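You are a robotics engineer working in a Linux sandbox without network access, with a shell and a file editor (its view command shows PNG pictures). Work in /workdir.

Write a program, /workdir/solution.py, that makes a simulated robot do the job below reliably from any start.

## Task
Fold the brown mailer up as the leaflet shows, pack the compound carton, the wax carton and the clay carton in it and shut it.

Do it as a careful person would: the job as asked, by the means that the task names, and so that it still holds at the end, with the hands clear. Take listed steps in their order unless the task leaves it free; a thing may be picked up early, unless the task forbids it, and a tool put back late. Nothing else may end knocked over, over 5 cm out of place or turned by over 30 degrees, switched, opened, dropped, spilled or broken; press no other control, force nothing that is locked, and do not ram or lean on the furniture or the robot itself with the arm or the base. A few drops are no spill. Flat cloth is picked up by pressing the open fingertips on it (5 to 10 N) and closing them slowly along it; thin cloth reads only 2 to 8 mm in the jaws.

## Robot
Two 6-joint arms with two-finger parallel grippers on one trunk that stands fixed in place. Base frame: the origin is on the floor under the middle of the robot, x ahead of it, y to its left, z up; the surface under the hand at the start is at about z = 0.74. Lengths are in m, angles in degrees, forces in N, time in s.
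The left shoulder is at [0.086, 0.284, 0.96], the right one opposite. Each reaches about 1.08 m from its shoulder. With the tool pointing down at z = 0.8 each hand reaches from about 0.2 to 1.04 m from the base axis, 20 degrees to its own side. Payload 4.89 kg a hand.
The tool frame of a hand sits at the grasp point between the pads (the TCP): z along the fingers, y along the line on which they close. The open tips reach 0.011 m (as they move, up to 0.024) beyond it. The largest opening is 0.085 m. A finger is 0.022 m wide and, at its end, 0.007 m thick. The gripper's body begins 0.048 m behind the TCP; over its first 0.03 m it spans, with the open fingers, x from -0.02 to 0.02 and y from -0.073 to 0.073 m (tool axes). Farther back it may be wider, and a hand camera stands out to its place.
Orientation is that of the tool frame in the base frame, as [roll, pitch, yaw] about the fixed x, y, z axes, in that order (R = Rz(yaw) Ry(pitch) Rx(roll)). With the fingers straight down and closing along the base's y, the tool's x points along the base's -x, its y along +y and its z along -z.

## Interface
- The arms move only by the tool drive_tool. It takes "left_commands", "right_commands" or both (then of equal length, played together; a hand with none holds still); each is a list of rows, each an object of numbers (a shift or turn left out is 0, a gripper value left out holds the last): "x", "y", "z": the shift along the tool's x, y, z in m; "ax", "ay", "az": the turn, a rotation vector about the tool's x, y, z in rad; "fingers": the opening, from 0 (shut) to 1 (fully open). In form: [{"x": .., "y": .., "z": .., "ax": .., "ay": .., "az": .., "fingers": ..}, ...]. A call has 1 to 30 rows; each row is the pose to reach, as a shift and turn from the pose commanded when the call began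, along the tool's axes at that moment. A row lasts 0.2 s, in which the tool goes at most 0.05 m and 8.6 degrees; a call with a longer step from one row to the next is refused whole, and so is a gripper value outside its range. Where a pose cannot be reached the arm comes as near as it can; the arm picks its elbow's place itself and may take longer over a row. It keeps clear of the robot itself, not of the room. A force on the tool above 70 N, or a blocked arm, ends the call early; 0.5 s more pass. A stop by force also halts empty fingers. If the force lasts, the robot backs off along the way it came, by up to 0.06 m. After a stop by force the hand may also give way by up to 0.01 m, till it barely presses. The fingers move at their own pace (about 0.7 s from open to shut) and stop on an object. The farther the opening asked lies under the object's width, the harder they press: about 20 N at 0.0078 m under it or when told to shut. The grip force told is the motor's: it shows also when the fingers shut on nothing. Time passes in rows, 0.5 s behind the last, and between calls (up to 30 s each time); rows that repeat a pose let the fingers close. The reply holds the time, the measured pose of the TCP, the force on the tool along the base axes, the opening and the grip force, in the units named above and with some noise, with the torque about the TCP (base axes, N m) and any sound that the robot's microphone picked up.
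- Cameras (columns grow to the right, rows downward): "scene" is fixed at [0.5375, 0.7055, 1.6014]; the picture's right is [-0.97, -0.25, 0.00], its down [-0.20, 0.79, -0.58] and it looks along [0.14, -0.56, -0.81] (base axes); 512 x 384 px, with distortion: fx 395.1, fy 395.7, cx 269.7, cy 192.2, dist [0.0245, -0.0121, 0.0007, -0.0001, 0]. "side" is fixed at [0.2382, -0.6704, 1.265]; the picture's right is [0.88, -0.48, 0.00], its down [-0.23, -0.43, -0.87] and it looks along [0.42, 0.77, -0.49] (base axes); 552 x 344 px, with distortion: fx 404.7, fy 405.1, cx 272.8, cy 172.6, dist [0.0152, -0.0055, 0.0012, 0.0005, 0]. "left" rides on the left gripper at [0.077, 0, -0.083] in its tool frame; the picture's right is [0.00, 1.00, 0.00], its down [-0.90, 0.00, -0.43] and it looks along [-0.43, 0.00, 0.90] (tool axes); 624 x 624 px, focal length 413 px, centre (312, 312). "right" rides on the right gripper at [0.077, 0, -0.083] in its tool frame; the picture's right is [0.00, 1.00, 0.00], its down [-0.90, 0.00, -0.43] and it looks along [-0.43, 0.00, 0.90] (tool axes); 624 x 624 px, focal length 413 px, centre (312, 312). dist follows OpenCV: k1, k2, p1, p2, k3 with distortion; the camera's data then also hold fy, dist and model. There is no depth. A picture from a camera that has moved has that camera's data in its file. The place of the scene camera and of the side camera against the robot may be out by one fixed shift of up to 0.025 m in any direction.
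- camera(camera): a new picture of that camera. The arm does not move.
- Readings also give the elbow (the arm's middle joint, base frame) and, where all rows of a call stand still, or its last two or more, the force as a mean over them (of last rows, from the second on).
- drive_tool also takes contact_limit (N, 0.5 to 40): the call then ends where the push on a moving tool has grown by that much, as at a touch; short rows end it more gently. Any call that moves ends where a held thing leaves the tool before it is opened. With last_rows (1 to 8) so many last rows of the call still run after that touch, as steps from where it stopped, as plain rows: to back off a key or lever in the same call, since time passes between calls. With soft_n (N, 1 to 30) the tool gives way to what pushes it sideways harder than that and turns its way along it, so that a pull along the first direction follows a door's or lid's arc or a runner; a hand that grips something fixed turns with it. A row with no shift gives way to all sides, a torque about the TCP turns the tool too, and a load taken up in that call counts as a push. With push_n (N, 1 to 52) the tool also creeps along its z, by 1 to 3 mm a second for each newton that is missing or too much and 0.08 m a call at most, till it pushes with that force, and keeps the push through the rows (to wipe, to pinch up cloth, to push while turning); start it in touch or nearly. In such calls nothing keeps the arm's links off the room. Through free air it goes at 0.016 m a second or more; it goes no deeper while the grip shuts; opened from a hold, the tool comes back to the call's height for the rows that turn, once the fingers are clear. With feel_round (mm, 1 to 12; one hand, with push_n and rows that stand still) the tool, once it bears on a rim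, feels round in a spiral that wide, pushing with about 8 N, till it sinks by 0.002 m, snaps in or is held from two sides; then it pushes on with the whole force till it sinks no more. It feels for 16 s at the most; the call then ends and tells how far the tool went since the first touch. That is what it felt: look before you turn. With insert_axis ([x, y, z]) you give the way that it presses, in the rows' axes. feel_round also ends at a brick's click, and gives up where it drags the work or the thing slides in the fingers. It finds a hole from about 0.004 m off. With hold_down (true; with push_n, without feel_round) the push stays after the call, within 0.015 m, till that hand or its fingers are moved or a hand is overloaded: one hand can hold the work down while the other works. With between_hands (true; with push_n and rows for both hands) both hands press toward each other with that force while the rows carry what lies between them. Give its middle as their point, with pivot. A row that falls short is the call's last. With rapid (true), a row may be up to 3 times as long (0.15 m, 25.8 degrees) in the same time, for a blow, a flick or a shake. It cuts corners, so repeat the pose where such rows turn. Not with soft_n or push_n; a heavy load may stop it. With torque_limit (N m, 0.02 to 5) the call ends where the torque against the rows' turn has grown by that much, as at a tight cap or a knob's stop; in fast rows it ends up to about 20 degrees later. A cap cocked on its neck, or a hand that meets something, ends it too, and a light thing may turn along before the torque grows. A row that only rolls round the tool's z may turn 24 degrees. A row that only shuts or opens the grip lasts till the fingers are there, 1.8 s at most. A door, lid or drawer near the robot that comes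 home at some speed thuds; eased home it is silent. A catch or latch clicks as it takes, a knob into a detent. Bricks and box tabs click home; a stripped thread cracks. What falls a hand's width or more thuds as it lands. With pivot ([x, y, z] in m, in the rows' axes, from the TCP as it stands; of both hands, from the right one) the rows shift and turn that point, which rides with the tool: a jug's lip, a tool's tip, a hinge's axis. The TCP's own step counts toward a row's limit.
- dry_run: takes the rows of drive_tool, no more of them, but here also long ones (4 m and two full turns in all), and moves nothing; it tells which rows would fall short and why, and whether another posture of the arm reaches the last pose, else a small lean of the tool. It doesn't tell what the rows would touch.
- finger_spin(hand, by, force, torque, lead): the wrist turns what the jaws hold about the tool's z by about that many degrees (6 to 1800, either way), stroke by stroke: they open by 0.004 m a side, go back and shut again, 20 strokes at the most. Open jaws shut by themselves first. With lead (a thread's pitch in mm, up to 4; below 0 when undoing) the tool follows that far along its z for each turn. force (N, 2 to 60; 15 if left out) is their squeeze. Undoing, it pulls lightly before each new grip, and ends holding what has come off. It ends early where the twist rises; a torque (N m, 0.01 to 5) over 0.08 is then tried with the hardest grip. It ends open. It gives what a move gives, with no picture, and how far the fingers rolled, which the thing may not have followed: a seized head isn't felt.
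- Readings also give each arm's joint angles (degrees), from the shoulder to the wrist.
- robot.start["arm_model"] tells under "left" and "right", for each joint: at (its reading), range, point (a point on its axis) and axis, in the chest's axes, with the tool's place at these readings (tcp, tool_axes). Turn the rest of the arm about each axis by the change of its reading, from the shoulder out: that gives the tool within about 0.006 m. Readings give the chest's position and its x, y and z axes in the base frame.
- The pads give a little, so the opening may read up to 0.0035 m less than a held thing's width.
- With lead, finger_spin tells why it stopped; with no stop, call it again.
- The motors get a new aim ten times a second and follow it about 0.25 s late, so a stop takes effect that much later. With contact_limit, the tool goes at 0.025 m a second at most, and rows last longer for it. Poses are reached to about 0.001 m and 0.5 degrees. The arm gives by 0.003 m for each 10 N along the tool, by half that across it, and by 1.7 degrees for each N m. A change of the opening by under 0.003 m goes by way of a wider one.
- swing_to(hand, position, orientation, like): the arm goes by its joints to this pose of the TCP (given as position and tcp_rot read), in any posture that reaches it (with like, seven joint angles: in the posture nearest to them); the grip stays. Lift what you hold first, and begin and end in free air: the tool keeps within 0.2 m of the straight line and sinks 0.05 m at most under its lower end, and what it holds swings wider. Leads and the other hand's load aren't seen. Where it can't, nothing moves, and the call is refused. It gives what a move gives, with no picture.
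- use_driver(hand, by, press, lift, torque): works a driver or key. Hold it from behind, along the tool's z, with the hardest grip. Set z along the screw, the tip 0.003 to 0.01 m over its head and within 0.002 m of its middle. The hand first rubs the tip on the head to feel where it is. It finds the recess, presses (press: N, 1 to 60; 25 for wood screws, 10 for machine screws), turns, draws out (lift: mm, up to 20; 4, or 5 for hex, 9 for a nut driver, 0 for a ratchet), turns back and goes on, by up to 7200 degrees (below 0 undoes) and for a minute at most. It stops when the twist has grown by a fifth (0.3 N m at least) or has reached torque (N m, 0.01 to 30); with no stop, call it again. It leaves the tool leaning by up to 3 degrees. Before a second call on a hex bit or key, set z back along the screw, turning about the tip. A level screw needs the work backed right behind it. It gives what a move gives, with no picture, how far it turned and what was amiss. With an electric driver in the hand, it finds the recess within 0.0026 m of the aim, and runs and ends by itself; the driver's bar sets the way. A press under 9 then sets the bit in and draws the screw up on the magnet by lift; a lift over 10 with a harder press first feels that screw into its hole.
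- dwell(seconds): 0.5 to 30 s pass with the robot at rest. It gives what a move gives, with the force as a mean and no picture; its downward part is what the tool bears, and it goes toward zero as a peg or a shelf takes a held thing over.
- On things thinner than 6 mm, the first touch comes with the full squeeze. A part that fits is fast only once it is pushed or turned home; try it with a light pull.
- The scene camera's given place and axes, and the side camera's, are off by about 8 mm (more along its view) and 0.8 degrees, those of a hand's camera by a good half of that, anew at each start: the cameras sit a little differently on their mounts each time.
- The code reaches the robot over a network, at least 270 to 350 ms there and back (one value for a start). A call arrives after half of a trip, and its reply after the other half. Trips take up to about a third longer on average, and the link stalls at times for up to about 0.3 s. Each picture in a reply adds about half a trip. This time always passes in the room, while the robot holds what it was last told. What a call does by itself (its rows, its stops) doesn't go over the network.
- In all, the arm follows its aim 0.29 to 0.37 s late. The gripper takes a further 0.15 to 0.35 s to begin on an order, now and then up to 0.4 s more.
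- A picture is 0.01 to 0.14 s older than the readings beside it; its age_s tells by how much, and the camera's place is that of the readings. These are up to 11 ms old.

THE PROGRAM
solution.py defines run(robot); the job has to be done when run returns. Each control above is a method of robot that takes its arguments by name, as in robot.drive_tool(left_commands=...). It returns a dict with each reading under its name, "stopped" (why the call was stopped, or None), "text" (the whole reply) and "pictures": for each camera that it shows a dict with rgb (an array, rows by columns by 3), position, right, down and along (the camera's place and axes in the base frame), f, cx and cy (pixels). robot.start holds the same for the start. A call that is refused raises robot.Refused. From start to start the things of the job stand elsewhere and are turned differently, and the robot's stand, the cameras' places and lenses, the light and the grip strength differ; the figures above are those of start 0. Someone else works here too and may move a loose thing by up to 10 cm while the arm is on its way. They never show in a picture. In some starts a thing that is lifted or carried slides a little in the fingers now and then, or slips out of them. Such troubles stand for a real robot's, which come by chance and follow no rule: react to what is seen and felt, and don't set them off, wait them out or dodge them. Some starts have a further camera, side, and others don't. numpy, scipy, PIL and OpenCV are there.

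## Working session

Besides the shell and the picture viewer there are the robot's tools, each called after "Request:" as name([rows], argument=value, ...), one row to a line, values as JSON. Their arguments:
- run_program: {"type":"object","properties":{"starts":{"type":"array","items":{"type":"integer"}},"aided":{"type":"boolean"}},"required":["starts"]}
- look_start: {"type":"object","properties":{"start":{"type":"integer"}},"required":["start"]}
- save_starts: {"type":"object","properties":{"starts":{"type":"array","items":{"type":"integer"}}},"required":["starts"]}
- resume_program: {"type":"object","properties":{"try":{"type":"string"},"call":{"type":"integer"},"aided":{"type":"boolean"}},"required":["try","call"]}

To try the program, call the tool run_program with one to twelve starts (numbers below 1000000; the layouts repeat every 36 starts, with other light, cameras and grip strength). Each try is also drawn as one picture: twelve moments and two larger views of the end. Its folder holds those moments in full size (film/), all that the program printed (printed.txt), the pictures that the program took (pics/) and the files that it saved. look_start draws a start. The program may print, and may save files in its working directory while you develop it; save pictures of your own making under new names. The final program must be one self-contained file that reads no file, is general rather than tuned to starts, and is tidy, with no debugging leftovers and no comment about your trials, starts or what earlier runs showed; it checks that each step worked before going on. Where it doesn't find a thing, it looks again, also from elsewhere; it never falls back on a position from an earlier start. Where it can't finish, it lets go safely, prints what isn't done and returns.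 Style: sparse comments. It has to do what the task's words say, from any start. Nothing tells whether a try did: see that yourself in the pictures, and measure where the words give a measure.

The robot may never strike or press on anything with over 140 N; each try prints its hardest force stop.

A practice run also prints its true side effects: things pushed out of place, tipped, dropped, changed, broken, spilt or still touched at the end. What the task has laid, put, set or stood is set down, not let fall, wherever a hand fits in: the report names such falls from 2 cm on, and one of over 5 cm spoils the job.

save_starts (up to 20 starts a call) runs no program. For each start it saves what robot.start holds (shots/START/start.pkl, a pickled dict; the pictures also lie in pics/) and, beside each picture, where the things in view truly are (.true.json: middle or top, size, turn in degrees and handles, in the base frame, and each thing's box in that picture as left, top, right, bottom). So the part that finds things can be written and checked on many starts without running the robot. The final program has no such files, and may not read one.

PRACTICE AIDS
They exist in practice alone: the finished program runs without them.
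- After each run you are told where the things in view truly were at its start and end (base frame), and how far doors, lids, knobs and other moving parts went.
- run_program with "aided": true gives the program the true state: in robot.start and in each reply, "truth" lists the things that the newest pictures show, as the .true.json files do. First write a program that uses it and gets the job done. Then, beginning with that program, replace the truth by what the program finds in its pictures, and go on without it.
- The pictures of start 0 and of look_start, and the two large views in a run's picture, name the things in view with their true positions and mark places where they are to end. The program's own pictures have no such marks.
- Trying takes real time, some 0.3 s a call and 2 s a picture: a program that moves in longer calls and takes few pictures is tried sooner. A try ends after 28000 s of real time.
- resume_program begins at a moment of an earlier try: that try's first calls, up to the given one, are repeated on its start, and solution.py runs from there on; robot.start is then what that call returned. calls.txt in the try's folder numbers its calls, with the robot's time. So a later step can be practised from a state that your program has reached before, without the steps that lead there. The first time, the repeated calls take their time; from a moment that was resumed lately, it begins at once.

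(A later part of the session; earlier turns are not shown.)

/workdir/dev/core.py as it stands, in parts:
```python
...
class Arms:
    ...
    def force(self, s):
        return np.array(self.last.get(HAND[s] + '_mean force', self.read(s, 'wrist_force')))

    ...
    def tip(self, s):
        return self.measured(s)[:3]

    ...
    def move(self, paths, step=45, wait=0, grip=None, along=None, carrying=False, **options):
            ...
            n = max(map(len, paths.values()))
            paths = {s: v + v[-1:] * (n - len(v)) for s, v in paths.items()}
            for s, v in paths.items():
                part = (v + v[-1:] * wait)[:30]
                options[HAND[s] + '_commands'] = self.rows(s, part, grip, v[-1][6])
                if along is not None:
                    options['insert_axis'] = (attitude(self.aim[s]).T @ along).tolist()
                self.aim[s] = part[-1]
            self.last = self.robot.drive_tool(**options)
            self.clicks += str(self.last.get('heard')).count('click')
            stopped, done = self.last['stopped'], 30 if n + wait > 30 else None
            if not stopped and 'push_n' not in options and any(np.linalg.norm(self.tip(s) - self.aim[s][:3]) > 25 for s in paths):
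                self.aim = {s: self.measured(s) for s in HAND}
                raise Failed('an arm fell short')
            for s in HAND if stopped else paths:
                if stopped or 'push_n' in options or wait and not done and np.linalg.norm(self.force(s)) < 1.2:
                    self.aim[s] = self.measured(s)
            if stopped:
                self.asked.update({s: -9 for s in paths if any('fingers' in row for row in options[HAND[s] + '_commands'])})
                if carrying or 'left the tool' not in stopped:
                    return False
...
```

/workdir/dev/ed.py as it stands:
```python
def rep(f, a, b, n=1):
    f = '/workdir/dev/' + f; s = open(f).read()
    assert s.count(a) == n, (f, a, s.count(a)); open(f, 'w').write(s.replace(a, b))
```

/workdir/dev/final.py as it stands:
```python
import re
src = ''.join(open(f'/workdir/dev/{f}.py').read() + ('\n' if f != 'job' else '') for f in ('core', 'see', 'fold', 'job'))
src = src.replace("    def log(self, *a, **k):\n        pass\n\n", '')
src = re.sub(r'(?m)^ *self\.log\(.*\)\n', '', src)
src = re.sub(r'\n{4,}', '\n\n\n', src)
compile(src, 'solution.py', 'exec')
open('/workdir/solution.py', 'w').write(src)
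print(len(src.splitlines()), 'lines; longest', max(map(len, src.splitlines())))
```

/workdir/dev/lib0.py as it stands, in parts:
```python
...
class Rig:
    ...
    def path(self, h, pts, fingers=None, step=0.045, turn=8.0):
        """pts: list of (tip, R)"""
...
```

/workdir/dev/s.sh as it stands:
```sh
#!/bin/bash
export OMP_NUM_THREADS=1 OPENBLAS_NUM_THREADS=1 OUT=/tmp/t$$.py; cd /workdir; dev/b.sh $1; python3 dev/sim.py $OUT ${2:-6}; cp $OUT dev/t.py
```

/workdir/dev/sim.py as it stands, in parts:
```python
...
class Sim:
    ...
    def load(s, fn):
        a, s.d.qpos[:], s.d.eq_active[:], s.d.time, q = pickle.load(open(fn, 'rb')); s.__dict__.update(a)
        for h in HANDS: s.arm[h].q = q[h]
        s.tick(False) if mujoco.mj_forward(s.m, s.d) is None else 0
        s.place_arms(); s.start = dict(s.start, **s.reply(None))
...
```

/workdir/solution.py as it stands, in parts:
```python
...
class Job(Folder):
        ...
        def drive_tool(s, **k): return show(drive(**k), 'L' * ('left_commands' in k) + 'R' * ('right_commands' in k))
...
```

```bash
cd /workdir; cat > /tmp/e.py <<'EOF'
import sys; sys.path.insert(0,'/workdir/dev')
from ed import rep
rep('core.py', """            self.last = self.robot.drive_tool(**options)
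""", """            give = {s: 25 + .7 * np.linalg.norm(self.force(s)) for s in paths}
            self.last = self.robot.drive_tool(**options)
""")
rep('core.py', """            if not stopped and 'push_n' not in options and any(np.linalg.norm(self.tip(s) - self.aim[s][:3]) > 25 for s in paths):
""", """            short = any(np.linalg.norm(self.tip(s) - self.aim[s][:3]) > give[s] for s in paths)
            if short and not stopped and 'push_n' not in options:
""")
EOF
python3 /tmp/e.py
MU_CARD=0.4 EDGE=0.5 dev/s.sh nil.py 6 2>&1 | tail -3; python3 dev/final.py; sed -n '/    def move/,/    def go/p' solution.py
```

```text
  577 shut     l(-0 -63 140.2) f(-0.2 0.1 0.1) g70.3 |  | off [1. 1.] 0  T l:lid=4
  583 pressed  l(-0 -52 72.8) f(-1.9 -1.7 9.0) |  | off [0. 0.] 0  T l:lid=4
robot 587s, real 66s, calls 328, fmax 53
1167 lines; longest 135
    def moved(self, s, by, lean=0):
        w = self.aim[s].copy()
        w[:3] += by
        w[4:6] += lean
        return w

    def steps(self, s, points, step):
        out, a = [], self.aim[s]
        for b in points:
            n = max(1, int(np.ceil(np.linalg.norm(b[:3] - a[:3]) / step - 1e-3)))
            while True:
                part = [a + (b - a) * k / n for k in range(n + 1)]
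                poses = [tcp_of(w) for w in part]
                if all(np.linalg.norm(p - q) < 48 and np.trace(P.T @ Q) > 1 + 2 * cos(8.3)
                       for (p, P), (q, Q) in zip(poses, poses[1:])):
                    break
                n += 1
            out += part[1:]
            a = b
        return out

    def rows(self, s, points, grip, final):
        p0, R0 = tcp_of(self.aim[s])
        rows = []
        for w in points:
            p, R = tcp_of(w)
            values = np.r_[R0.T @ (p - p0) / 1000, Rot.from_matrix(R0.T @ R).as_rotvec()]
            rows.append(dict(zip(('x', 'y', 'z', 'ax', 'ay', 'az'), values.round(7).tolist())))
            opening = w[6] if grip is None else grip
            change, left = abs(opening - self.asked[s]), abs(opening - final) if grip is None else 0
            if min(change, left) >= 3.2 or left < .01 and change > .7:
                self.asked[s] = opening
                rows[-1]['fingers'] = float(np.clip(opening / 85, 0, 1))
        return rows

    def move(self, paths, step=45, wait=0, grip=None, along=None, carrying=False, **options):
        """Play each hand's waypoints; `grip` overrides the opening asked. False if the call was stopped."""
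        for _ in range(12):
            paths = {s: self.steps(s, points, step) for s, points in paths.items()}
            n = max(map(len, paths.values()))
            paths = {s: v + v[-1:] * (n - len(v)) for s, v in paths.items()}
            for s, v in paths.items():
                part = (v + v[-1:] * wait)[:30]
                options[HAND[s] + '_commands'] = self.rows(s, part, grip, v[-1][6])
                if along is not None:
                    options['insert_axis'] = (attitude(self.aim[s]).T @ along).tolist()
                self.aim[s] = part[-1]
            give = {s: 25 + .7 * np.linalg.norm(self.force(s)) for s in paths}
            self.last = self.robot.drive_tool(**options)
            self.clicks += str(self.last.get('heard')).count('click')
            stopped, done = self.last['stopped'], 30 if n + wait > 30 else None
            short = any(np.linalg.norm(self.tip(s) - self.aim[s][:3]) > give[s] for s in paths)
            if short and not stopped and 'push_n' not in options:
                self.aim = {s: self.measured(s) for s in HAND}
                raise Failed('an arm fell short')
            for s in HAND if stopped else paths:
                if stopped or 'push_n' in options or wait and not done and np.linalg.norm(self.force(s)) < 1.2:
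                    self.aim[s] = self.measured(s)
            if stopped:
                self.asked.update({s: -9 for s in paths if any('fingers' in row for row in options[HAND[s] + '_commands'])})
                if carrying or 'left the tool' not in stopped:
                    return False
                row = re.search(r'row (\d+)', stopped)
                done = max(1, int(row[1]) - 1 if row else 1)
            if not done:
                return True
            paths = {s: v[min(done, n - 1):] for s, v in paths.items()}
        return False

    def go(self, s, *points, **options):
    def move_carton(self, s, name, place):
        """Take the gripped carton low over the table to that place."""
        width = CARTONS[name][1]
        if self.carry(s, over(self.cartons[name], 30, width), step=15) and self.carry(s, over(place, 30, width), step=25, wait=1):
            self.cartons[name] = place
        self.put_down(s, name)

    def put_down(self, s, name):
        x, y, z, spin = self.arms.measured(s)[:4]
        self.cartons[name] = Frame((x, y), spin, TABLE)
        if not self.set_down(s, self.cartons[name], CARTONS[name][1]):
            raise Failed(f'the {name} carton could not be set down')
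        self.arms.go(s, over(self.cartons[name], 190, 0))

    def clear_table(self):
        """Set aside the cartons that lie where the blank or the hands will go."""
        for _ in range(8):
            needed = patch(Frame(self.goal.point((0, 10, 0)), self.goal.yaw, TABLE), (720, 240))
            for k in np.linspace(0, 1, 13):
                needed |= footprint(between(self.box, self.goal, k).pose)
            margin = distance_to(needed)
            patches = {name: patch(place, CARTONS[name]) for name, place in self.cartons.items()}
            name = min(patches, key=lambda name: margin[patches[name] > 0].min())
            if margin[patches[name] > 0].min() > 15:
                return
            s, (length, width, _) = self.pick(name), CARTONS[name]
            others = distance_to(sum(p for other, p in patches.items() if other != name))
            reach = 900 - np.linalg.norm(GRID - ARM_BASE[s], axis=2)
            spare = np.minimum.reduce([margin - 30, others - 45, self.room - 70, reach, -s * GRID[..., 1] - 100])
            spare = cv2.erode(spare.astype(np.float32), np.ones((length // 4 | 1, width // 4 | 1)))
            score = np.minimum(spare, 10) - .02 * np.linalg.norm(GRID - self.cartons[name].origin[:2], axis=2)
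            best = np.unravel_index(score.argmax(), score.shape)
            self.move_carton(s, name, Frame(GRID[best], 0, TABLE))
        raise Failed('there is no room to fold in')

    def square_up(self):
        """Slide the blank, stroke by stroke, till it lies square before the robot with the lid away from it."""
        for _ in range(12):
            self.clear_table()
            off = np.linalg.norm(self.goal.origin - self.box.origin), abs(wrap(self.goal.yaw - self.box.yaw))
            if off[0] < 12 and off[1] < 3:
                return
            self.arms.move({s: [ROOM(s, 170 - s * self.box.origin[1], self.box.origin[0], 200, 0, 12)] for s in HAND})
            self.slide(between(self.box, self.goal, min(1.25, 1 / (off[0] / 150 + off[1] / 45))))
            self.arms.move({s: [ROOM(s, 170 - s * self.box.origin[1], self.box.origin[0] - 30, 330, 0, 10)] for s in HAND}, wait=2)
            if not self.locate([self.view(s) for s in HAND]):
                self.survey()
        raise Failed('the blank would not slide')

    def locate(self, views, bent=()):
        """Bring the mailer's place and its creases' angles up to date. `bent` names creases just worked on."""
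        if self.holder:
            self.follow()
        fits = []
        for effort in range(3):
            pose, angles = search_pose(views, self.box.pose, self.angles) if effort == 2 else self.box.pose, dict(self.angles)
            for name in [*bent, *(wall for wall in ('back', 'front') if effort and self.slack.get(wall, 0) > 4)]:
                angles[name] = search_angle(views, pose, angles, name)
            pose, angles, share = fit_mailer(views, pose, angles, self.slack, (24, 14, 7, 4))
            fits.append((share - .04 * effort, pose, angles))
            if share > .8:
                break
        share, pose, angles = max(fits, key=lambda fit: fit[0])
        if share > .58:
            self.place_box(pose)
            self.angles.update({name: angles[name] for name in bent})
        return share > .58

    def place_box(self, pose):
        if self.holder:
            self.holder[2][:] += pose[:2] - self.box.origin[:2]
        self.box = Frame(pose, pose[2], TABLE)

    def look(self, s, bent=(), first=PERCH):
        views = []
        for point in first, (200, -20, 330, 0, 20), (120, -90, 300, 0, 8, -10):
            self.go(s, point, wait=2)
            views.append(self.view(s))
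            if self.locate(views, bent):
                return
        raise Failed('the mailer is not to be seen')

    def take_hold(self, s, how):
        """Change the holding hand, with a look before and after."""
        for _ in range(3):
            self.let_go()
            self.look(-s)
            aimed = self.box.origin.copy()
            if how(s):
                self.look(-s)
                if np.linalg.norm(self.box.origin - aimed) < 12:
                    self.stance = s, how
                    return
            else:
                self.arms.go(s, self.arms.moved(s, [0, 0, 100]))
                self.go(s, PERCH)
        raise Failed('the mailer could not be held')

    def bend(self, s, hold, how, wanted, first=PERCH):
        """While the other hand holds the mailer, work creases till they stay at about the wanted angles."""
        for attempt in range(5):
            if attempt or self.stance != (-s, hold):
                self.take_hold(-s, hold)
            try:
                how()
                self.expect(wanted)
            except Missed:
                self.arms.go(s, self.arms.moved(s, [0, 0, 100]))
                self.expect({name: self.angles[name] for name in wanted})
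            self.look(s, list(wanted), first)
            if all(self.angles[name] > .65 * angle for name, angle in wanted.items()):
                return
        raise Failed(' and '.join(wanted) + ' would not stay bent')

    def lay_out(self):
        self.survey()
        self.square_up()
        self.both({s: [PERCH] for s in HAND})

    def fold(self):
        self.bend(1, self.hold_far, self.front_wall, {'front': 82})
        self.bend(1, self.hold_wide, self.lift_lid, {'back': 14})
        self.bend(1, self.hold_wide, self.back_wall, {'back': 78})
        for s in 1, -1:
            self.bend(s, self.hold_base, lambda: self.ears(s), {HAND[s] + ' front ear': 80, HAND[s] + ' back ear': 80})
        for s in -1, 1:
            self.bend(s, self.hold_base, lambda: self.side_flap(s), {HAND[s] + ' outer': 45, HAND[s] + ' inner': 33})
        self.let_go()
        self.look(1)
        self.hold_ears(-1)
        for s in 1, -1:
            self.look(s)
            self.side_wall(s)
        self.let_go()

    def find_inside(self, s, name):
        """The carton's x, y and turn in the mailer, or None."""
        for y in 0, -30, 25:
            self.go(s, (0, y - 10, 210, 0, 0, -6), wait=2)
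            found = self.view(s).cartons(name, TABLE + 3)
            if found:
                self.cartons[name] = place = found[0][1]
                x, y, _ = self.box.local(place.origin)
                return (x, y, wrap(place.yaw - self.box.yaw - 90, 180)) if abs(x) < 100 and abs(y) < 70 else None

    def bring(self, name, berth):
        """Fetch a carton from the table and stand it in the mailer. Gives the hand, and whether it got there."""
        width = CARTONS[name][1]
        s = self.pick(name)
        self.look(-s)
        outside = [self.box(s, x, -10, z, 0, 0, -6, width) for x, z in ((290, 30), (215, 30), (215, 108))]
        lifted = self.carry(s, over(self.cartons[name], 30, width), step=15)
        if lifted and self.carry(s, *outside, over(berth(), 103, width), step=25, wait=2):
            if self.set_down(s, berth(), width):
                self.arms.go(s, over(berth(), 130, width + 7))
                return s, True
            self.carry(s, over(berth(), 103, width), *outside[::-1], step=25)
        if self.arms.gap(s) > width - 8:
            self.put_down(s, name)
        self.arms.go(s, self.arms.moved(s, [0, 0, TABLE + 200 - self.arms.aim[s][2]]))
        return s, False

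    def straighten(self, s, name, berth):
        """Grip a carton again inside the mailer and stand it in its berth."""
        place, width = self.cartons[name], CARTONS[name][1]
        if not self.grasp(s, place, CARTONS[name]):
            return False
        arrived = self.carry(s, over(place, 12, width), over(berth, 12, width), step=6)
        return self.set_down(s, berth if arrived else place, width) and arrived

    def stow(self, name, first, last):
        """The hand fits in only near the middle: set the carton down at x = first and push it on to x = last."""
        def berth():
            return Frame(self.box.point((first, 3, 0)), self.box.yaw + 90, TABLE + 3)
        (length, width, _), inside = CARTONS[name], None
        for _ in range(6):
            if inside:
                placed = self.straighten(s, name, berth())
            else:
                s, placed = self.bring(name, berth)
            if self.tip(s)[0] > 130:
                self.go(s, (230, -30, 210))
            inside = self.find_inside(s, name)
            if inside:
                x, y, turn = inside
                if abs(x) > 45 or placed and abs(x - first) < 10 and abs(y - 3) < 63 - length / 2 and abs(turn) < 12:
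                    if abs(x) <= 45 and first != last:
                        self.push_aside(s, x, last, width)
                    return self.go(s, PERCH)
        raise Failed(f'the {name} carton does not lie in its place')

    def pack(self):
        self.look(1)
        for name, berth in BERTHS.items():
            self.stow(name, *berth)

    def close(self):
        for s in HAND:
            self.bend(s, self.hold_wall, lambda: self.wing(s), {HAND[s] + ' wing': 88}, FACING)
            self.go(s, PERCH)
        self.bend(-1, self.hold_wall, lambda: self.tuck(-1), {'tuck': 46}, FACING)
        self.go(-1, PERCH)
        self.let_go()
        self.look(1)
        for _ in range(3):
            self.shut(-1)
            self.expect({'lid': 90, 'tuck': 90}, 3)
            self.look(1, ['lid', 'tuck'])
            if self.angles['lid'] > 75 and any(self.press_lid(-1) for _ in range(2)):
                self.look(1, ['lid'])
                if self.angles['lid'] > 80:
                    return
        raise Failed('the lid does not stay shut')

    def give_up(self):
        for s in HAND:
            name = min(CARTONS, key=lambda name: abs(CARTONS[name][1] - self.arms.gap(s)))
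            if self.arms.asked[s] <= 0 and self.arms.gap(s) > 25:
                self.put_down(s, name)
        self.let_go()
        for s in HAND:
            self.arms.go(s, self.arms.moved(s, [0, 0, max(0, TABLE + 200 - self.arms.aim[s][2])]), contact_limit=15)


def run(robot):
    job = Job(robot)
    steps = [('laying the blank out', job.lay_out), ('folding', job.fold), ('packing', job.pack), ('shutting', job.close)]
    try:
        while steps:
            steps[0][1]()
            steps.pop(0)
    except (Failed, robot.Refused) as why:
        print(f"Not done: {', '.join(name for name, _ in steps)} ({why}).")
        try:
            job.give_up()
        except (Failed, robot.Refused) as why:
            print(f'The hands are not clear: {why}.')
```

```bash
cd /workdir; cp solution.py dev/old/c8/solution_033.py
```

```text
(no output)
```

Request:
run_program(starts=[147,150,151,152,153,156,157,159,160,164,165,166])

```text
start 147: the program ran to its end; ended at 944 s after 403 calls; force stops 0; side effects: none; picture: runs/033_start147/film.png
truly, at the start (base frame, m): brown mailer middle [0.632, -0.086, 0.741], turned -61.0 degrees; compound carton middle [0.603, 0.296, 0.749], turned -81.0 degrees; brown mailer inside top [0.636, -0.084, 0.743], turned -61.0 degrees; wax carton middle [0.625, -0.474, 0.748], turned -140.0 degrees; clay carton middle [0.527, -0.376, 0.748], turned 79.0 degrees; brown mailer left outer wall middle [0.562, 0.042, 0.741], turned to 0.0 degrees (shut 90.0, open 0.0); brown mailer left wall top middle [0.543, 0.078, 0.741], turned to 0.0 degrees (shut 90.0, open 0.0); brown mailer left inner wall middle [0.523, 0.114, 0.741], turned to 0.0 degrees (shut 90.0, open 0.0); brown mailer left back ear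 middle [0.659, 0.084, 0.741], turned to 0.0 degrees (shut 90.0, open 0.0); brown mailer left front ear middle [0.475, -0.017, 0.741], turned to -0.0 degrees (shut 90.0, open 0.0); brown mailer right front ear middle [0.605, -0.256, 0.741], turned to -0.0 degrees (shut 90.0, open 0.0); brown mailer back wall middle [0.726, -0.035, 0.741], turned to -0.0 degrees (shut 90.0, open 0.0); brown mailer front wall middle [0.539, -0.137, 0.741], turned to 0.0 degrees (shut 90.0, open 0.0); brown mailer left lid wing middle [0.758, 0.126, 0.741], turned to 0.0 degrees (shut 90.0, open 0.0); brown mailer right wall top middle [0.722, -0.25, 0.741], turned to 0.0 degrees (shut 90.0, open 0.0); brown mailer right outer wall middle [0.702, -0.214, 0.741], turned to 0.0 degrees (shut 90.0, open 0.0)
truly, at the end (base frame, m): brown mailer middle [0.628, 0.0, 0.741], turned -88.0 degrees; compound carton middle [0.634, 0.061, 0.752], turned -1.0 degrees; brown mailer inside top [0.632, 0.001, 0.743], turned -88.0 degrees; wax carton middle [0.633, -0.059, 0.751], turned -180.0 degrees; clay carton middle [0.635, 0.006, 0.751], turned 2.0 degrees; brown mailer left wall top middle [0.625, 0.106, 0.816], turned to 91.7 degrees (shut 90.0, open 0.0); brown mailer right wall top middle [0.631, -0.105, 0.816], turned to 93.0 degrees (shut 90.0, open 0.0); brown mailer left front ear middle [0.587, 0.105, 0.778], turned to 89.6 degrees (shut 90.0, open 0.0); brown mailer left lid wing middle [0.626, 0.098, 0.786], turned to 89.7 degrees (shut 90.0, open 0.0); brown mailer left outer wall middle [0.625, 0.109, 0.779], turned to 89.6 degrees (shut 90.0, open 0.0); brown mailer right lid wing middle [0.631, -0.097, 0.786], turned to 89.2 degrees (shut 90.0, open 0.0); brown mailer right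 front ear middle [0.593, -0.106, 0.778], turned to 89.6 degrees (shut 90.0, open 0.0); brown mailer left inner wall middle [0.626, 0.102, 0.779], turned to 87.8 degrees (shut 90.0, open 0.0); brown mailer right outer wall middle [0.631, -0.108, 0.779], turned to 89.7 degrees (shut 90.0, open 0.0); brown mailer right inner wall middle [0.631, -0.101, 0.779], turned to 86.5 degrees (shut 90.0, open 0.0); brown mailer left back ear middle [0.662, 0.107, 0.777], turned to 89.6 degrees (shut 90.0, open 0.0)
truly, parts that move: brown mailer left outer wall turns from 90 (shut) to 0 (open) degrees: 0 at the start, -0.1 to 93.3 on the way, 89.6 at the end; brown mailer left wall top turns from 90 (shut) to 0 (open) degrees: 0 at the start, -0.7 to 93.8 on the way, 91.7 at the end; brown mailer left inner wall turns from 90 (shut) to 0 (open) degrees: 0 at the start, -0.1 to 138 on the way, 87.8 at the end; brown mailer left back ear turns from 90 (shut) to 0 (open) degrees: 0 at the start, -18 to 151.8 on the way, 89.6 at the end; brown mailer left front ear turns from 90 (shut) to 0 (open) degrees: -0 at the start, -28.7 to 153.9 on the way, 89.6 at the end; brown mailer right front ear turns from 90 (shut) to 0 (open) degrees: -0 at the start, -28.7 to 158.2 on the way, 89.6 at the end; brown mailer back wall turns from 90 (shut) to 0 (open) degrees: -0 at the start, -0 to 145.1 on the way, 91 at the end; brown mailer front wall turns from 90 (shut) to 0 (open) degrees: 0 at the start, 0 to 147.7 on the way, 89.3 at the end

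start 150: the program ran to its end; ended at 864 s after 371 calls; force stops 0; side effects: none; picture: runs/033_start150/film.png
truly, at the start (base frame, m): brown mailer middle [0.666, 0.009, 0.741], turned -92.0 degrees; compound carton middle [0.612, 0.415, 0.749], turned 87.0 degrees; brown mailer inside top [0.67, 0.009, 0.743], turned -92.0 degrees; wax carton middle [0.636, -0.318, 0.748], turned -4.0 degrees; clay carton middle [0.819, -0.308, 0.748], turned -60.0 degrees; brown mailer left inner wall middle [0.673, 0.236, 0.741], turned to 0.0 degrees (shut 90.0, open 0.0); brown mailer left wall top middle [0.671, 0.196, 0.741], turned to 0.0 degrees (shut 90.0, open 0.0); brown mailer right inner wall middle [0.659, -0.218, 0.741], turned to 0.0 degrees (shut 90.0, open 0.0); brown mailer left outer wall middle [0.67, 0.155, 0.741], turned to 0.0 degrees (shut 90.0, open 0.0); brown mailer right wall top middle [0.66, -0.178, 0.741], turned to 0.0 degrees (shut 90.0, open 0.0); brown mailer left back ear middle [0.775, 0.142, 0.741], turned to 0.0 degrees (shut 90.0, open 0.0); brown mailer left front ear middle [0.565, 0.148, 0.741], turned to -0.0 degrees (shut 90.0, open 0.0); brown mailer right outer wall middle [0.662, -0.137, 0.741], turned to 0.0 degrees (shut 90.0, open 0.0); brown mailer right back ear middle [0.767, -0.13, 0.741], turned to 0.0 degrees (shut 90.0, open 0.0); brown mailer left lid wing middle [0.882, 0.128, 0.741], turned to 0.0 degrees (shut 90.0, open 0.0); brown mailer right front ear middle [0.557, -0.124, 0.741], turned to -0.0 degrees (shut 90.0, open 0.0)
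truly, at the end (base frame, m): brown mailer middle [0.635, -0.003, 0.741], turned -91.0 degrees; compound carton middle [0.636, 0.066, 0.752], turned 0.0 degrees; brown mailer inside top [0.639, -0.003, 0.743], turned -91.0 degrees; wax carton middle [0.637, -0.065, 0.751], turned 0.0 degrees; clay carton middle [0.637, 0.003, 0.751], turned -1.0 degrees; brown mailer left wall top middle [0.637, 0.102, 0.816], turned to 92.4 degrees (shut 90.0, open 0.0); brown mailer right wall top middle [0.632, -0.108, 0.816], turned to 92.4 degrees (shut 90.0, open 0.0); brown mailer left front ear middle [0.599, 0.103, 0.778], turned to 89.6 degrees (shut 90.0, open 0.0); brown mailer left lid wing middle [0.637, 0.094, 0.786], turned to 89.2 degrees (shut 90.0, open 0.0); brown mailer left outer wall middle [0.637, 0.106, 0.779], turned to 89.7 degrees (shut 90.0, open 0.0); brown mailer right lid wing middle [0.633, -0.1, 0.786], turned to 89.2 degrees (shut 90.0, open 0.0); brown mailer right front ear middle [0.594, -0.107, 0.778], turned to 89.6 degrees (shut 90.0, open 0.0); brown mailer left inner wall middle [0.637, 0.098, 0.779], turned to 87.0 degrees (shut 90.0, open 0.0); brown mailer right outer wall middle [0.632, -0.111, 0.779], turned to 89.7 degrees (shut 90.0, open 0.0); brown mailer right inner wall middle [0.632, -0.104, 0.779], turned to 87.1 degrees (shut 90.0, open 0.0); brown mailer left back ear middle [0.674, 0.101, 0.777], turned to 89.6 degrees (shut 90.0, open 0.0)
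truly, parts that move: brown mailer left inner wall turns from 90 (shut) to 0 (open) degrees: 0 at the start, -0.1 to 137 on the way, 87 at the end; brown mailer left wall top turns from 90 (shut) to 0 (open) degrees: 0 at the start, -0.7 to 94.6 on the way, 92.4 at the end; brown mailer right inner wall turns from 90 (shut) to 0 (open) degrees: 0 at the start, 0 to 138.2 on the way, 87.1 at the end; brown mailer left outer wall turns from 90 (shut) to 0 (open) degrees: 0 at the start, -0.1 to 91.2 on the way, 89.7 at the end; brown mailer right wall top turns from 90 (shut) to 0 (open) degrees: 0 at the start, 0 to 94.7 on the way, 92.4 at the end; brown mailer left back ear turns from 90 (shut) to 0 (open) degrees: 0 at the start, -19.6 to 149.9 on the way, 89.6 at the end; brown mailer left front ear turns from 90 (shut) to 0 (open) degrees: -0 at the start, -27.5 to 154 on the way, 89.6 at the end; brown mailer right outer wall turns from 90 (shut) to 0 (open) degrees: 0 at the start, 0 to 91.7 on the way, 89.7 at the end

start 151: the program ran to its end; ended at 868 s after 373 calls; force stops 0; side effects: none; picture: runs/033_start151/film.png
truly, at the start (base frame, m): brown mailer middle [0.634, 0.078, 0.741], turned -71.0 degrees; compound carton middle [0.624, 0.458, 0.749], turned 42.0 degrees; brown mailer inside top [0.638, 0.079, 0.743], turned -71.0 degrees; wax carton middle [0.525, -0.354, 0.748], turned 42.0 degrees; clay carton middle [0.769, -0.259, 0.748], turned 127.0 degrees; brown mailer right front ear middle [0.579, -0.085, 0.741], turned to -0.0 degrees (shut 90.0, open 0.0); brown mailer right inner wall middle [0.707, -0.137, 0.741], turned to 0.0 degrees (shut 90.0, open 0.0); brown mailer right wall top middle [0.694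, -0.099, 0.741], turned to 0.0 degrees (shut 90.0, open 0.0); brown mailer right outer wall middle [0.681, -0.06, 0.741], turned to 0.0 degrees (shut 90.0, open 0.0); brown mailer left inner wall middle [0.562, 0.293, 0.741], turned to 0.0 degrees (shut 90.0, open 0.0); brown mailer left wall top middle [0.575, 0.255, 0.741], turned to 0.0 degrees (shut 90.0, open 0.0); brown mailer left outer wall middle [0.588, 0.216, 0.741], turned to 0.0 degrees (shut 90.0, open 0.0); brown mailer left front ear middle [0.491, 0.174, 0.741], turned to -0.0 degrees (shut 90.0, open 0.0); brown mailer right back ear middle [0.778, -0.017, 0.741], turned to 0.0 degrees (shut 90.0, open 0.0); brown mailer front wall middle [0.534, 0.044, 0.741], turned to 0.0 degrees (shut 90.0, open 0.0); brown mailer left back ear middle [0.69, 0.241, 0.741], turned to 0.0 degrees (shut 90.0, open 0.0)
truly, at the end (base frame, m): brown mailer middle [0.597, 0.005, 0.741], turned -88.0 degrees; compound carton middle [0.595, 0.073, 0.752], turned 4.0 degrees; brown mailer inside top [0.601, 0.005, 0.743], turned -88.0 degrees; wax carton middle [0.602, -0.056, 0.751], turned 2.0 degrees; clay carton middle [0.601, 0.011, 0.751], turned -178.0 degrees; brown mailer left wall top middle [0.592, 0.11, 0.816], turned to 92.4 degrees (shut 90.0, open 0.0); brown mailer right wall top middle [0.601, -0.1, 0.816], turned to 91.9 degrees (shut 90.0, open 0.0); brown mailer left front ear middle [0.554, 0.109, 0.778], turned to 89.6 degrees (shut 90.0, open 0.0); brown mailer left lid wing middle [0.593, 0.102, 0.786], turned to 89.2 degrees (shut 90.0, open 0.0); brown mailer right lid wing middle [0.601, -0.092, 0.786], turned to 89.2 degrees (shut 90.0, open 0.0); brown mailer right front ear middle [0.563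, -0.102, 0.778], turned to 89.6 degrees (shut 90.0, open 0.0); brown mailer left outer wall middle [0.592, 0.114, 0.779], turned to 89.7 degrees (shut 90.0, open 0.0); brown mailer left inner wall middle [0.592, 0.106, 0.779], turned to 87.0 degrees (shut 90.0, open 0.0); brown mailer right outer wall middle [0.601, -0.103, 0.779], turned to 89.6 degrees (shut 90.0, open 0.0); brown mailer right inner wall middle [0.601, -0.096, 0.779], turned to 87.5 degrees (shut 90.0, open 0.0); brown mailer left back ear middle [0.629, 0.112, 0.777], turned to 89.6 degrees (shut 90.0, open 0.0)
truly, parts that move: brown mailer right front ear turns from 90 (shut) to 0 (open) degrees: -0 at the start, -28.2 to 151 on the way, 89.6 at the end; brown mailer right inner wall turns from 90 (shut) to 0 (open) degrees: 0 at the start, -0.1 to 137.8 on the way, 87.5 at the end; brown mailer right wall top turns from 90 (shut) to 0 (open) degrees: 0 at the start, 0 to 93.4 on the way, 91.9 at the end; brown mailer right outer wall turns from 90 (shut) to 0 (open) degrees: 0 at the start, 0 to 93.8 on the way, 89.6 at the end; brown mailer left inner wall turns from 90 (shut) to 0 (open) degrees: 0 at the start, 0 to 135.4 on the way, 87 at the end; brown mailer left wall top turns from 90 (shut) to 0 (open) degrees: 0 at the start, -0.7 to 94.2 on the way, 92.4 at the end; brown mailer left outer wall turns from 90 (shut) to 0 (open) degrees: 0 at the start, -0.1 to 93.6 on the way, 89.7 at the end; brown mailer left front ear turns from 90 (shut) to 0 (open) degrees: -0 at the start, -28.2 to 153.1 on the way, 89.6 at the end

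start 152: the program ran to its end; ended at 1102 s after 477 calls; force stops 0; side effects: none; picture: runs/033_start152/film.png
truly, at the start (base frame, m): brown mailer middle [0.698, -0.032, 0.741], turned -158.0 degrees; compound carton middle [0.573, 0.153, 0.749], turned 168.0 degrees; brown mailer inside top [0.699, -0.036, 0.743], turned -158.0 degrees; wax carton middle [0.519, -0.308, 0.748], turned 48.0 degrees; clay carton middle [0.675, -0.433, 0.748], turned 124.0 degrees; brown mailer right lid wing middle [0.663, -0.276, 0.741], turned to 0.0 degrees (shut 90.0, open 0.0); brown mailer tuck flap middle [0.817, -0.321, 0.741], turned to -0.0 degrees (shut 90.0, open 0.0); brown mailer lid middle [0.778, -0.227, 0.741], turned to 0.0 degrees (shut 90.0, open 0.0); brown mailer right back ear middle [0.612, -0.181, 0.741], turned to 0.0 degrees (shut 90.0, open 0.0); brown mailer right front ear middle [0.532, 0.013, 0.741], turned to -0.0 degrees (shut 90.0, open 0.0); brown mailer front wall middle [0.657, 0.066, 0.741], turned to 0.0 degrees (shut 90.0, open 0.0); brown mailer back wall middle [0.738, -0.13, 0.741], turned to -0.0 degrees (shut 90.0, open 0.0); brown mailer right outer wall middle [0.563, -0.088, 0.741], turned to 0.0 degrees (shut 90.0, open 0.0); brown mailer right wall top middle [0.525, -0.103, 0.741], turned to 0.0 degrees (shut 90.0, open 0.0); brown mailer left lid wing middle [0.895, -0.18, 0.741], turned to 0.0 degrees (shut 90.0, open 0.0); brown mailer right inner wall middle [0.488, -0.119, 0.741], turned to 0.0 degrees (shut 90.0, open 0.0)
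truly, at the end (base frame, m): brown mailer middle [0.577, 0.004, 0.741], turned -91.0 degrees; compound carton middle [0.582, 0.069, 0.752], turned 180.0 degrees; brown mailer inside top [0.581, 0.004, 0.743], turned -91.0 degrees; wax carton middle [0.58, -0.055, 0.751], turned -1.0 degrees; clay carton middle [0.582, 0.01, 0.751], turned 179.0 degrees; brown mailer left wall top middle [0.579, 0.109, 0.816], turned to 91.9 degrees (shut 90.0, open 0.0); brown mailer right wall top middle [0.575, -0.101, 0.816], turned to 92.9 degrees (shut 90.0, open 0.0); brown mailer left front ear middle [0.541, 0.11, 0.778], turned to 89.6 degrees (shut 90.0, open 0.0); brown mailer left lid wing middle [0.579, 0.101, 0.786], turned to 89.2 degrees (shut 90.0, open 0.0); brown mailer left outer wall middle [0.579, 0.112, 0.779], turned to 89.6 degrees (shut 90.0, open 0.0); brown mailer right lid wing middle [0.575, -0.094, 0.786], turned to 89.2 degrees (shut 90.0, open 0.0); brown mailer right front ear middle [0.537, -0.101, 0.778], turned to 89.6 degrees (shut 90.0, open 0.0); brown mailer left inner wall middle [0.579, 0.105, 0.779], turned to 87.6 degrees (shut 90.0, open 0.0); brown mailer right outer wall middle [0.575, -0.105, 0.779], turned to 89.7 degrees (shut 90.0, open 0.0); brown mailer right inner wall middle [0.575, -0.098, 0.779], turned to 86.5 degrees (shut 90.0, open 0.0); brown mailer left back ear middle [0.616, 0.108, 0.777], turned to 89.6 degrees (shut 90.0, open 0.0)
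truly, parts that move: brown mailer right lid wing turns from 90 (shut) to 0 (open) degrees: 0 at the start, -1.5 to 163.1 on the way, 89.2 at the end; brown mailer tuck flap turns from 90 (shut) to 0 (open) degrees: -0 at the start, -0 to 110.3 on the way, 88.7 at the end; brown mailer lid turns from 90 (shut) to 0 (open) degrees: 0 at the start, -10.6 to 91 on the way, 91 at the end; brown mailer right back ear turns from 90 (shut) to 0 (open) degrees: 0 at the start, -20.3 to 149.2 on the way, 89.6 at the end; brown mailer right front ear turns from 90 (shut) to 0 (open) degrees: -0 at the start, -27.9 to 153.9 on the way, 89.6 at the end; brown mailer front wall turns from 90 (shut) to 0 (open) degrees: 0 at the start, 0 to 147.4 on the way, 89.3 at the end; brown mailer back wall turns from 90 (shut) to 0 (open) degrees: -0 at the start, -0 to 146.2 on the way, 91 at the end; brown mailer right outer wall turns from 90 (shut) to 0 (open) degrees: 0 at the start, 0 to 93.7 on the way, 89.7 at the end

start 153: the program ran to its end; ended at 974 s after 419 calls; force stops 0; side effects: none; picture: runs/033_start153/film.png
truly, at the start (base frame, m): brown mailer middle [0.687, -0.185, 0.741], turned -47.0 degrees; compound carton middle [0.579, 0.354, 0.749], turned 23.0 degrees; brown mailer inside top [0.69, -0.182, 0.743], turned -47.0 degrees; wax carton middle [0.57, -0.406, 0.748], turned 45.0 degrees; clay carton middle [0.643, -0.518, 0.748], turned 159.0 degrees; brown mailer left back ear middle [0.672, -0.013, 0.741], turned to 0.0 degrees (shut 90.0, open 0.0); brown mailer left lid wing middle [0.759, 0.051, 0.741], turned to 0.0 degrees (shut 90.0, open 0.0); brown mailer left wall top middle [0.561, -0.047, 0.741], turned to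 0.0 degrees (shut 90.0, open 0.0); brown mailer left inner wall middle [0.533, -0.017, 0.741], turned to 0.0 degrees (shut 90.0, open 0.0); brown mailer left outer wall middle [0.588, -0.077, 0.741], turned to 0.0 degrees (shut 90.0, open 0.0); brown mailer back wall middle [0.766, -0.113, 0.741], turned to -0.0 degrees (shut 90.0, open 0.0); brown mailer lid middle [0.843, -0.042, 0.741], turned to 0.0 degrees (shut 90.0, open 0.0); brown mailer left front ear middle [0.517, -0.155, 0.741], turned to -0.0 degrees (shut 90.0, open 0.0); brown mailer right front ear middle [0.702, -0.356, 0.741], turned to -0.0 degrees (shut 90.0, open 0.0); brown mailer tuck flap middle [0.917, 0.027, 0.741], turned to -0.0 degrees (shut 90.0, open 0.0); brown mailer front wall middle [0.609, -0.257, 0.741], turned to 0.0 degrees (shut 90.0, open 0.0)
truly, at the end (base frame, m): brown mailer middle [0.621, -0.004, 0.741], turned -89.0 degrees; compound carton middle [0.621, 0.064, 0.752], turned 3.0 degrees; brown mailer inside top [0.625, -0.003, 0.743], turned -89.0 degrees; wax carton middle [0.625, -0.066, 0.751], turned 1.0 degrees; clay carton middle [0.625, 0.002, 0.751], turned -179.0 degrees; brown mailer left wall top middle [0.619, 0.102, 0.816], turned to 90.9 degrees (shut 90.0, open 0.0); brown mailer right wall top middle [0.623, -0.109, 0.816], turned to 91.6 degrees (shut 90.0, open 0.0); brown mailer left front ear middle [0.579, 0.101, 0.78], turned to 89.6 degrees (shut 90.0, open 0.0); brown mailer left lid wing middle [0.62, 0.094, 0.786], turned to 89.2 degrees (shut 90.0, open 0.0); brown mailer right front ear middle [0.583, -0.109, 0.78], turned to 89.6 degrees (shut 90.0, open 0.0); brown mailer left outer wall middle [0.619, 0.105, 0.779], turned to 89.6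 degrees (shut 90.0, open 0.0); brown mailer right lid wing middle [0.624, -0.101, 0.786], turned to 89.2 degrees (shut 90.0, open 0.0); brown mailer left inner wall middle [0.619, 0.098, 0.779], turned to 88.6 degrees (shut 90.0, open 0.0); brown mailer right outer wall middle [0.623, -0.112, 0.779], turned to 89.6 degrees (shut 90.0, open 0.0); brown mailer right inner wall middle [0.623, -0.105, 0.779], turned to 87.9 degrees (shut 90.0, open 0.0); brown mailer left back ear middle [0.656, 0.102, 0.777], turned to 89.6 degrees (shut 90.0, open 0.0)
truly, parts that move: brown mailer left back ear turns from 90 (shut) to 0 (open) degrees: 0 at the start, -20.1 to 151 on the way, 89.6 at the end; brown mailer left lid wing turns from 90 (shut) to 0 (open) degrees: 0 at the start, 0 to 164 on the way, 89.2 at the end; brown mailer left wall top turns from 90 (shut) to 0 (open) degrees: 0 at the start, -0.7 to 94.8 on the way, 90.9 at the end; brown mailer left inner wall turns from 90 (shut) to 0 (open) degrees: 0 at the start, 0 to 137.6 on the way, 88.6 at the end; brown mailer left outer wall turns from 90 (shut) to 0 (open) degrees: 0 at the start, 0 to 94.3 on the way, 89.6 at the end; brown mailer back wall turns from 90 (shut) to 0 (open) degrees: -0 at the start, -0 to 146.1 on the way, 91 at the end; brown mailer lid turns from 90 (shut) to 0 (open) degrees: 0 at the start, -10.5 to 91 on the way, 91 at the end; brown mailer left front ear turns from 90 (shut) to 0 (open) degrees: -0 at the start, -27.9 to 152.7 on the way, 89.6 at the end

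start 156: the program ran to its end; ended at 886 s after 373 calls; force stops 0; side effects: none; picture: runs/033_start156/film.png
truly, at the start (base frame, m): brown mailer middle [0.604, -0.067, 0.741], turned -102.0 degrees; compound carton middle [0.623, 0.365, 0.749], turned -143.0 degrees; brown mailer inside top [0.608, -0.068, 0.743], turned -102.0 degrees; wax carton middle [0.92, -0.307, 0.748], turned -116.0 degrees; clay carton middle [0.686, -0.353, 0.748], turned 117.0 degrees; brown mailer right inner wall middle [0.555, -0.289, 0.741], turned to 0.0 degrees (shut 90.0, open 0.0); brown mailer right wall top middle [0.564, -0.249, 0.741], turned to 0.0 degrees (shut 90.0, open 0.0); brown mailer right back ear middle [0.678, -0.223, 0.741], turned to 0.0 degrees (shut 90.0, open 0.0); brown mailer left front ear middle [0.531, 0.089, 0.741], turned to -0.0 degrees (shut 90.0, open 0.0); brown mailer right outer wall middle [0.573, -0.209, 0.741], turned to 0.0 degrees (shut 90.0, open 0.0); brown mailer left inner wall middle [0.653, 0.155, 0.741], turned to 0.0 degrees (shut 90.0, open 0.0); brown mailer left wall top middle [0.644, 0.116, 0.741], turned to 0.0 degrees (shut 90.0, open 0.0); brown mailer right lid wing middle [0.785, -0.235, 0.741], turned to 0.0 degrees (shut 90.0, open 0.0); brown mailer left outer wall middle [0.636, 0.076, 0.741], turned to 0.0 degrees (shut 90.0, open 0.0); brown mailer right front ear middle [0.472, -0.177, 0.741], turned to -0.0 degrees (shut 90.0, open 0.0); brown mailer front wall middle [0.5, -0.044, 0.741], turned to 0.0 degrees (shut 90.0, open 0.0)
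truly, at the end (base frame, m): brown mailer middle [0.637, -0.009, 0.741], turned -89.0 degrees; compound carton middle [0.641, 0.057, 0.752], turned -178.0 degrees; brown mailer inside top [0.641, -0.009, 0.743], turned -89.0 degrees; wax carton middle [0.642, -0.071, 0.751], turned -179.0 degrees; clay carton middle [0.64, -0.003, 0.751], turned -179.0 degrees; brown mailer left wall top middle [0.636, 0.096, 0.816], turned to 92.9 degrees (shut 90.0, open 0.0); brown mailer right wall top middle [0.638, -0.114, 0.816], turned to 92.7 degrees (shut 90.0, open 0.0); brown mailer left front ear middle [0.598, 0.096, 0.778], turned to 89.6 degrees (shut 90.0, open 0.0); brown mailer left lid wing middle [0.636, 0.089, 0.786], turned to 89.2 degrees (shut 90.0, open 0.0); brown mailer left outer wall middle [0.636, 0.1, 0.779], turned to 89.7 degrees (shut 90.0, open 0.0); brown mailer right lid wing middle [0.638, -0.106, 0.786], turned to 89.2 degrees (shut 90.0, open 0.0); brown mailer right front ear middle [0.6, -0.114, 0.778], turned to 89.6 degrees (shut 90.0, open 0.0); brown mailer left inner wall middle [0.636, 0.092, 0.779], turned to 86.6 degrees (shut 90.0, open 0.0); brown mailer right outer wall middle [0.638, -0.117, 0.779], turned to 89.7 degrees (shut 90.0, open 0.0); brown mailer right inner wall middle [0.638, -0.11, 0.779], turned to 86.7 degrees (shut 90.0, open 0.0); brown mailer left back ear middle [0.673, 0.097, 0.777], turned to 89.6 degrees (shut 90.0, open 0.0)
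truly, parts that move: brown mailer right inner wall turns from 90 (shut) to 0 (open) degrees: 0 at the start, -0.1 to 137 on the way, 86.7 at the end; brown mailer right wall top turns from 90 (shut) to 0 (open) degrees: 0 at the start, 0 to 94.6 on the way, 92.7 at the end; brown mailer right back ear turns from 90 (shut) to 0 (open) degrees: 0 at the start, -18 to 151.5 on the way, 89.6 at the end; brown mailer left front ear turns from 90 (shut) to 0 (open) degrees: -0 at the start, -27.9 to 153.9 on the way, 89.6 at the end; brown mailer right outer wall turns from 90 (shut) to 0 (open) degrees: 0 at the start, 0 to 92.1 on the way, 89.7 at the end; brown mailer left inner wall turns from 90 (shut) to 0 (open) degrees: 0 at the start, 0 to 137.3 on the way, 86.6 at the end; brown mailer left wall top turns from 90 (shut) to 0 (open) degrees: 0 at the start, -0.7 to 94.4 on the way, 92.9 at the end; brown mailer right lid wing turns from 90 (shut) to 0 (open) degrees: 0 at the start, -1.4 to 162.8 on the way, 89.2 at the end

start 157: the program ran to its end; ended at 920 s after 377 calls; force stops 0; side effects: none; picture: runs/033_start157/film.png
truly, at the start (base frame, m): brown mailer middle [0.588, -0.179, 0.741], turned -118.0 degrees; compound carton middle [0.586, 0.22, 0.749], turned -164.0 degrees; brown mailer inside top [0.592, -0.181, 0.743], turned -118.0 degrees; wax carton middle [0.494, -0.539, 0.748], turned -22.0 degrees; clay carton middle [0.597, -0.513, 0.748], turned 57.0 degrees; brown mailer right back ear middle [0.617, -0.349, 0.741], turned to 0.0 degrees (shut 90.0, open 0.0); brown mailer right inner wall middle [0.482, -0.38, 0.741], turned to 0.0 degrees (shut 90.0, open 0.0); brown mailer right wall top middle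 [0.5, -0.344, 0.741], turned to 0.0 degrees (shut 90.0, open 0.0); brown mailer right lid wing middle [0.717, -0.39, 0.741], turned to 0.0 degrees (shut 90.0, open 0.0); brown mailer right outer wall middle [0.52, -0.308, 0.741], turned to 0.0 degrees (shut 90.0, open 0.0); brown mailer left front ear middle [0.559, -0.009, 0.741], turned to -0.0 degrees (shut 90.0, open 0.0); brown mailer left outer wall middle [0.657, -0.05, 0.741], turned to 0.0 degrees (shut 90.0, open 0.0); brown mailer left wall top middle [0.676, -0.014, 0.741], turned to 0.0 degrees (shut 90.0, open 0.0); brown mailer front wall middle [0.494, -0.129, 0.741], turned to 0.0 degrees (shut 90.0, open 0.0); brown mailer back wall middle [0.682, -0.229, 0.741], turned to -0.0 degrees (shut 90.0, open 0.0); brown mailer right front ear middle [0.431, -0.25, 0.741], turned to -0.0 degrees (shut 90.0, open 0.0)
truly, at the end (base frame, m): brown mailer middle [0.584, 0.001, 0.741], turned -90.0 degrees; compound carton middle [0.588, 0.068, 0.752], turned -179.0 degrees; brown mailer inside top [0.588, 0.001, 0.743], turned -90.0 degrees; wax carton middle [0.586, -0.061, 0.751], turned 0.0 degrees; clay carton middle [0.587, 0.007, 0.751], turned 1.0 degrees; brown mailer left wall top middle [0.584, 0.106, 0.816], turned to 92.7 degrees (shut 90.0, open 0.0); brown mailer right wall top middle [0.585, -0.104, 0.816], turned to 92.5 degrees (shut 90.0, open 0.0); brown mailer left front ear middle [0.546, 0.106, 0.778], turned to 89.6 degrees (shut 90.0, open 0.0); brown mailer left lid wing middle [0.584, 0.098, 0.786], turned to 89.2 degrees (shut 90.0, open 0.0); brown mailer left outer wall middle [0.584, 0.109, 0.779], turned to 89.7 degrees (shut 90.0, open 0.0); brown mailer right front ear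 middle [0.547, -0.104, 0.778], turned to 89.6 degrees (shut 90.0, open 0.0); brown mailer right lid wing middle [0.585, -0.096, 0.786], turned to 91.2 degrees (shut 90.0, open 0.0); brown mailer left inner wall middle [0.584, 0.102, 0.779], turned to 86.7 degrees (shut 90.0, open 0.0); brown mailer right outer wall middle [0.585, -0.108, 0.779], turned to 89.7 degrees (shut 90.0, open 0.0); brown mailer right inner wall middle [0.585, -0.101, 0.779], turned to 86.9 degrees (shut 90.0, open 0.0); brown mailer left back ear middle [0.621, 0.106, 0.777], turned to 89.6 degrees (shut 90.0, open 0.0)
truly, parts that move: brown mailer right back ear turns from 90 (shut) to 0 (open) degrees: 0 at the start, -19.4 to 152.1 on the way, 89.6 at the end; brown mailer right inner wall turns from 90 (shut) to 0 (open) degrees: 0 at the start, 0 to 138.4 on the way, 86.9 at the end; brown mailer right wall top turns from 90 (shut) to 0 (open) degrees: 0 at the start, 0 to 94.7 on the way, 92.5 at the end; brown mailer right lid wing turns from 90 (shut) to 0 (open) degrees: 0 at the start, -1.5 to 163.7 on the way, 91.2 at the end; brown mailer right outer wall turns from 90 (shut) to 0 (open) degrees: 0 at the start, 0 to 94.9 on the way, 89.7 at the end; brown mailer left front ear turns from 90 (shut) to 0 (open) degrees: -0 at the start, -28.7 to 152.2 on the way, 89.6 at the end; brown mailer left outer wall turns from 90 (shut) to 0 (open) degrees: 0 at the start, -0.1 to 93.3 on the way, 89.7 at the end; brown mailer left wall top turns from 90 (shut) to 0 (open) degrees: 0 at the start, -0.7 to 94.4 on the way, 92.7 at the end

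start 159: the program ran to its end; ended at 903 s after 392 calls; force stops 0; side effects: none; picture: runs/033_start159/film.png
truly, at the start (base frame, m): brown mailer middle [0.692, -0.012, 0.741], turned -68.0 degrees; compound carton middle [0.729, 0.348, 0.749], turned 178.0 degrees; brown mailer inside top [0.695, -0.01, 0.743], turned -68.0 degrees; wax carton middle [0.743, -0.354, 0.748], turned -9.0 degrees; clay carton middle [0.766, -0.479, 0.748], turned 136.0 degrees; brown mailer left inner wall middle [0.607, 0.199, 0.741], turned to 0.0 degrees (shut 90.0, open 0.0); brown mailer left wall top middle [0.622, 0.162, 0.741], turned to 0.0 degrees (shut 90.0, open 0.0); brown mailer left outer wall middle [0.637, 0.124, 0.741], turned to 0.0 degrees (shut 90.0, open 0.0); brown mailer left front ear middle [0.543, 0.076, 0.741], turned to -0.0 degrees (shut 90.0, open 0.0); brown mailer left back ear middle [0.739, 0.154, 0.741], turned to 0.0 degrees (shut 90.0, open 0.0); brown mailer right front ear middle [0.645, -0.177, 0.741], turned to -0.0 degrees (shut 90.0, open 0.0); brown mailer left lid wing middle [0.842, 0.184, 0.741], turned to 0.0 degrees (shut 90.0, open 0.0); brown mailer right inner wall middle [0.776, -0.223, 0.741], turned to 0.0 degrees (shut 90.0, open 0.0); brown mailer front wall middle [0.593, -0.051, 0.741], turned to 0.0 degrees (shut 90.0, open 0.0); brown mailer right wall top middle [0.761, -0.185, 0.741], turned to 0.0 degrees (shut 90.0, open 0.0); brown mailer right outer wall middle [0.746, -0.147, 0.741], turned to 0.0 degrees (shut 90.0, open 0.0)
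truly, at the end (base frame, m): brown mailer middle [0.647, 0.0, 0.741], turned -89.0 degrees; compound carton middle [0.652, 0.067, 0.752], turned -179.0 degrees; brown mailer inside top [0.651, 0.0, 0.743], turned -89.0 degrees; wax carton middle [0.651, -0.058, 0.751], turned 0.0 degrees; clay carton middle [0.651, 0.008, 0.751], turned -180.0 degrees; brown mailer left wall top middle [0.646, 0.105, 0.817], turned to 84.9 degrees (shut 90.0, open 0.0); brown mailer right wall top middle [0.648, -0.105, 0.816], turned to 91.0 degrees (shut 90.0, open 0.0); brown mailer left front ear middle [0.605, 0.105, 0.78], turned to 89.6 degrees (shut 90.0, open 0.0); brown mailer left lid wing middle [0.646, 0.098, 0.786], turned to 89.2 degrees (shut 90.0, open 0.0); brown mailer right front ear middle [0.607, -0.105, 0.78], turned to 89.6 degrees (shut 90.0, open 0.0); brown mailer left outer wall middle [0.646, 0.109, 0.779], turned to 89.7 degrees (shut 90.0, open 0.0); brown mailer right lid wing middle [0.649, -0.097, 0.786], turned to 89.2 degrees (shut 90.0, open 0.0); brown mailer left inner wall middle [0.646, 0.102, 0.78], turned to 94.5 degrees (shut 90.0, open 0.0); brown mailer right outer wall middle [0.648, -0.108, 0.779], turned to 89.6 degrees (shut 90.0, open 0.0); brown mailer right inner wall middle [0.648, -0.101, 0.779], turned to 88.5 degrees (shut 90.0, open 0.0); brown mailer left back ear middle [0.683, 0.106, 0.777], turned to 89.6 degrees (shut 90.0, open 0.0)
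truly, parts that move: brown mailer left inner wall turns from 90 (shut) to 0 (open) degrees: 0 at the start, 0 to 133.5 on the way, 94.5 at the end; brown mailer left wall top turns from 90 (shut) to 0 (open) degrees: 0 at the start, -0.7 to 88.7 on the way, 84.9 at the end; brown mailer left outer wall turns from 90 (shut) to 0 (open) degrees: 0 at the start, -0.1 to 94.5 on the way, 89.7 at the end; brown mailer left front ear turns from 90 (shut) to 0 (open) degrees: -0 at the start, -27.9 to 151.7 on the way, 89.6 at the end; brown mailer left back ear turns from 90 (shut) to 0 (open) degrees: 0 at the start, -19.2 to 150.8 on the way, 89.6 at the end; brown mailer right front ear turns from 90 (shut) to 0 (open) degrees: -0 at the start, -27.9 to 152.9 on the way, 89.6 at the end; brown mailer left lid wing turns from 90 (shut) to 0 (open) degrees: 0 at the start, -0.7 to 163.2 on the way, 89.2 at the end; brown mailer right inner wall turns from 90 (shut) to 0 (open) degrees: 0 at the start, 0 to 138.2 on the way, 88.5 at the end

start 160: the program ran to its end; ended at 951 s after 415 calls; force stops 0; side effects: none; picture: runs/033_start160/film.png
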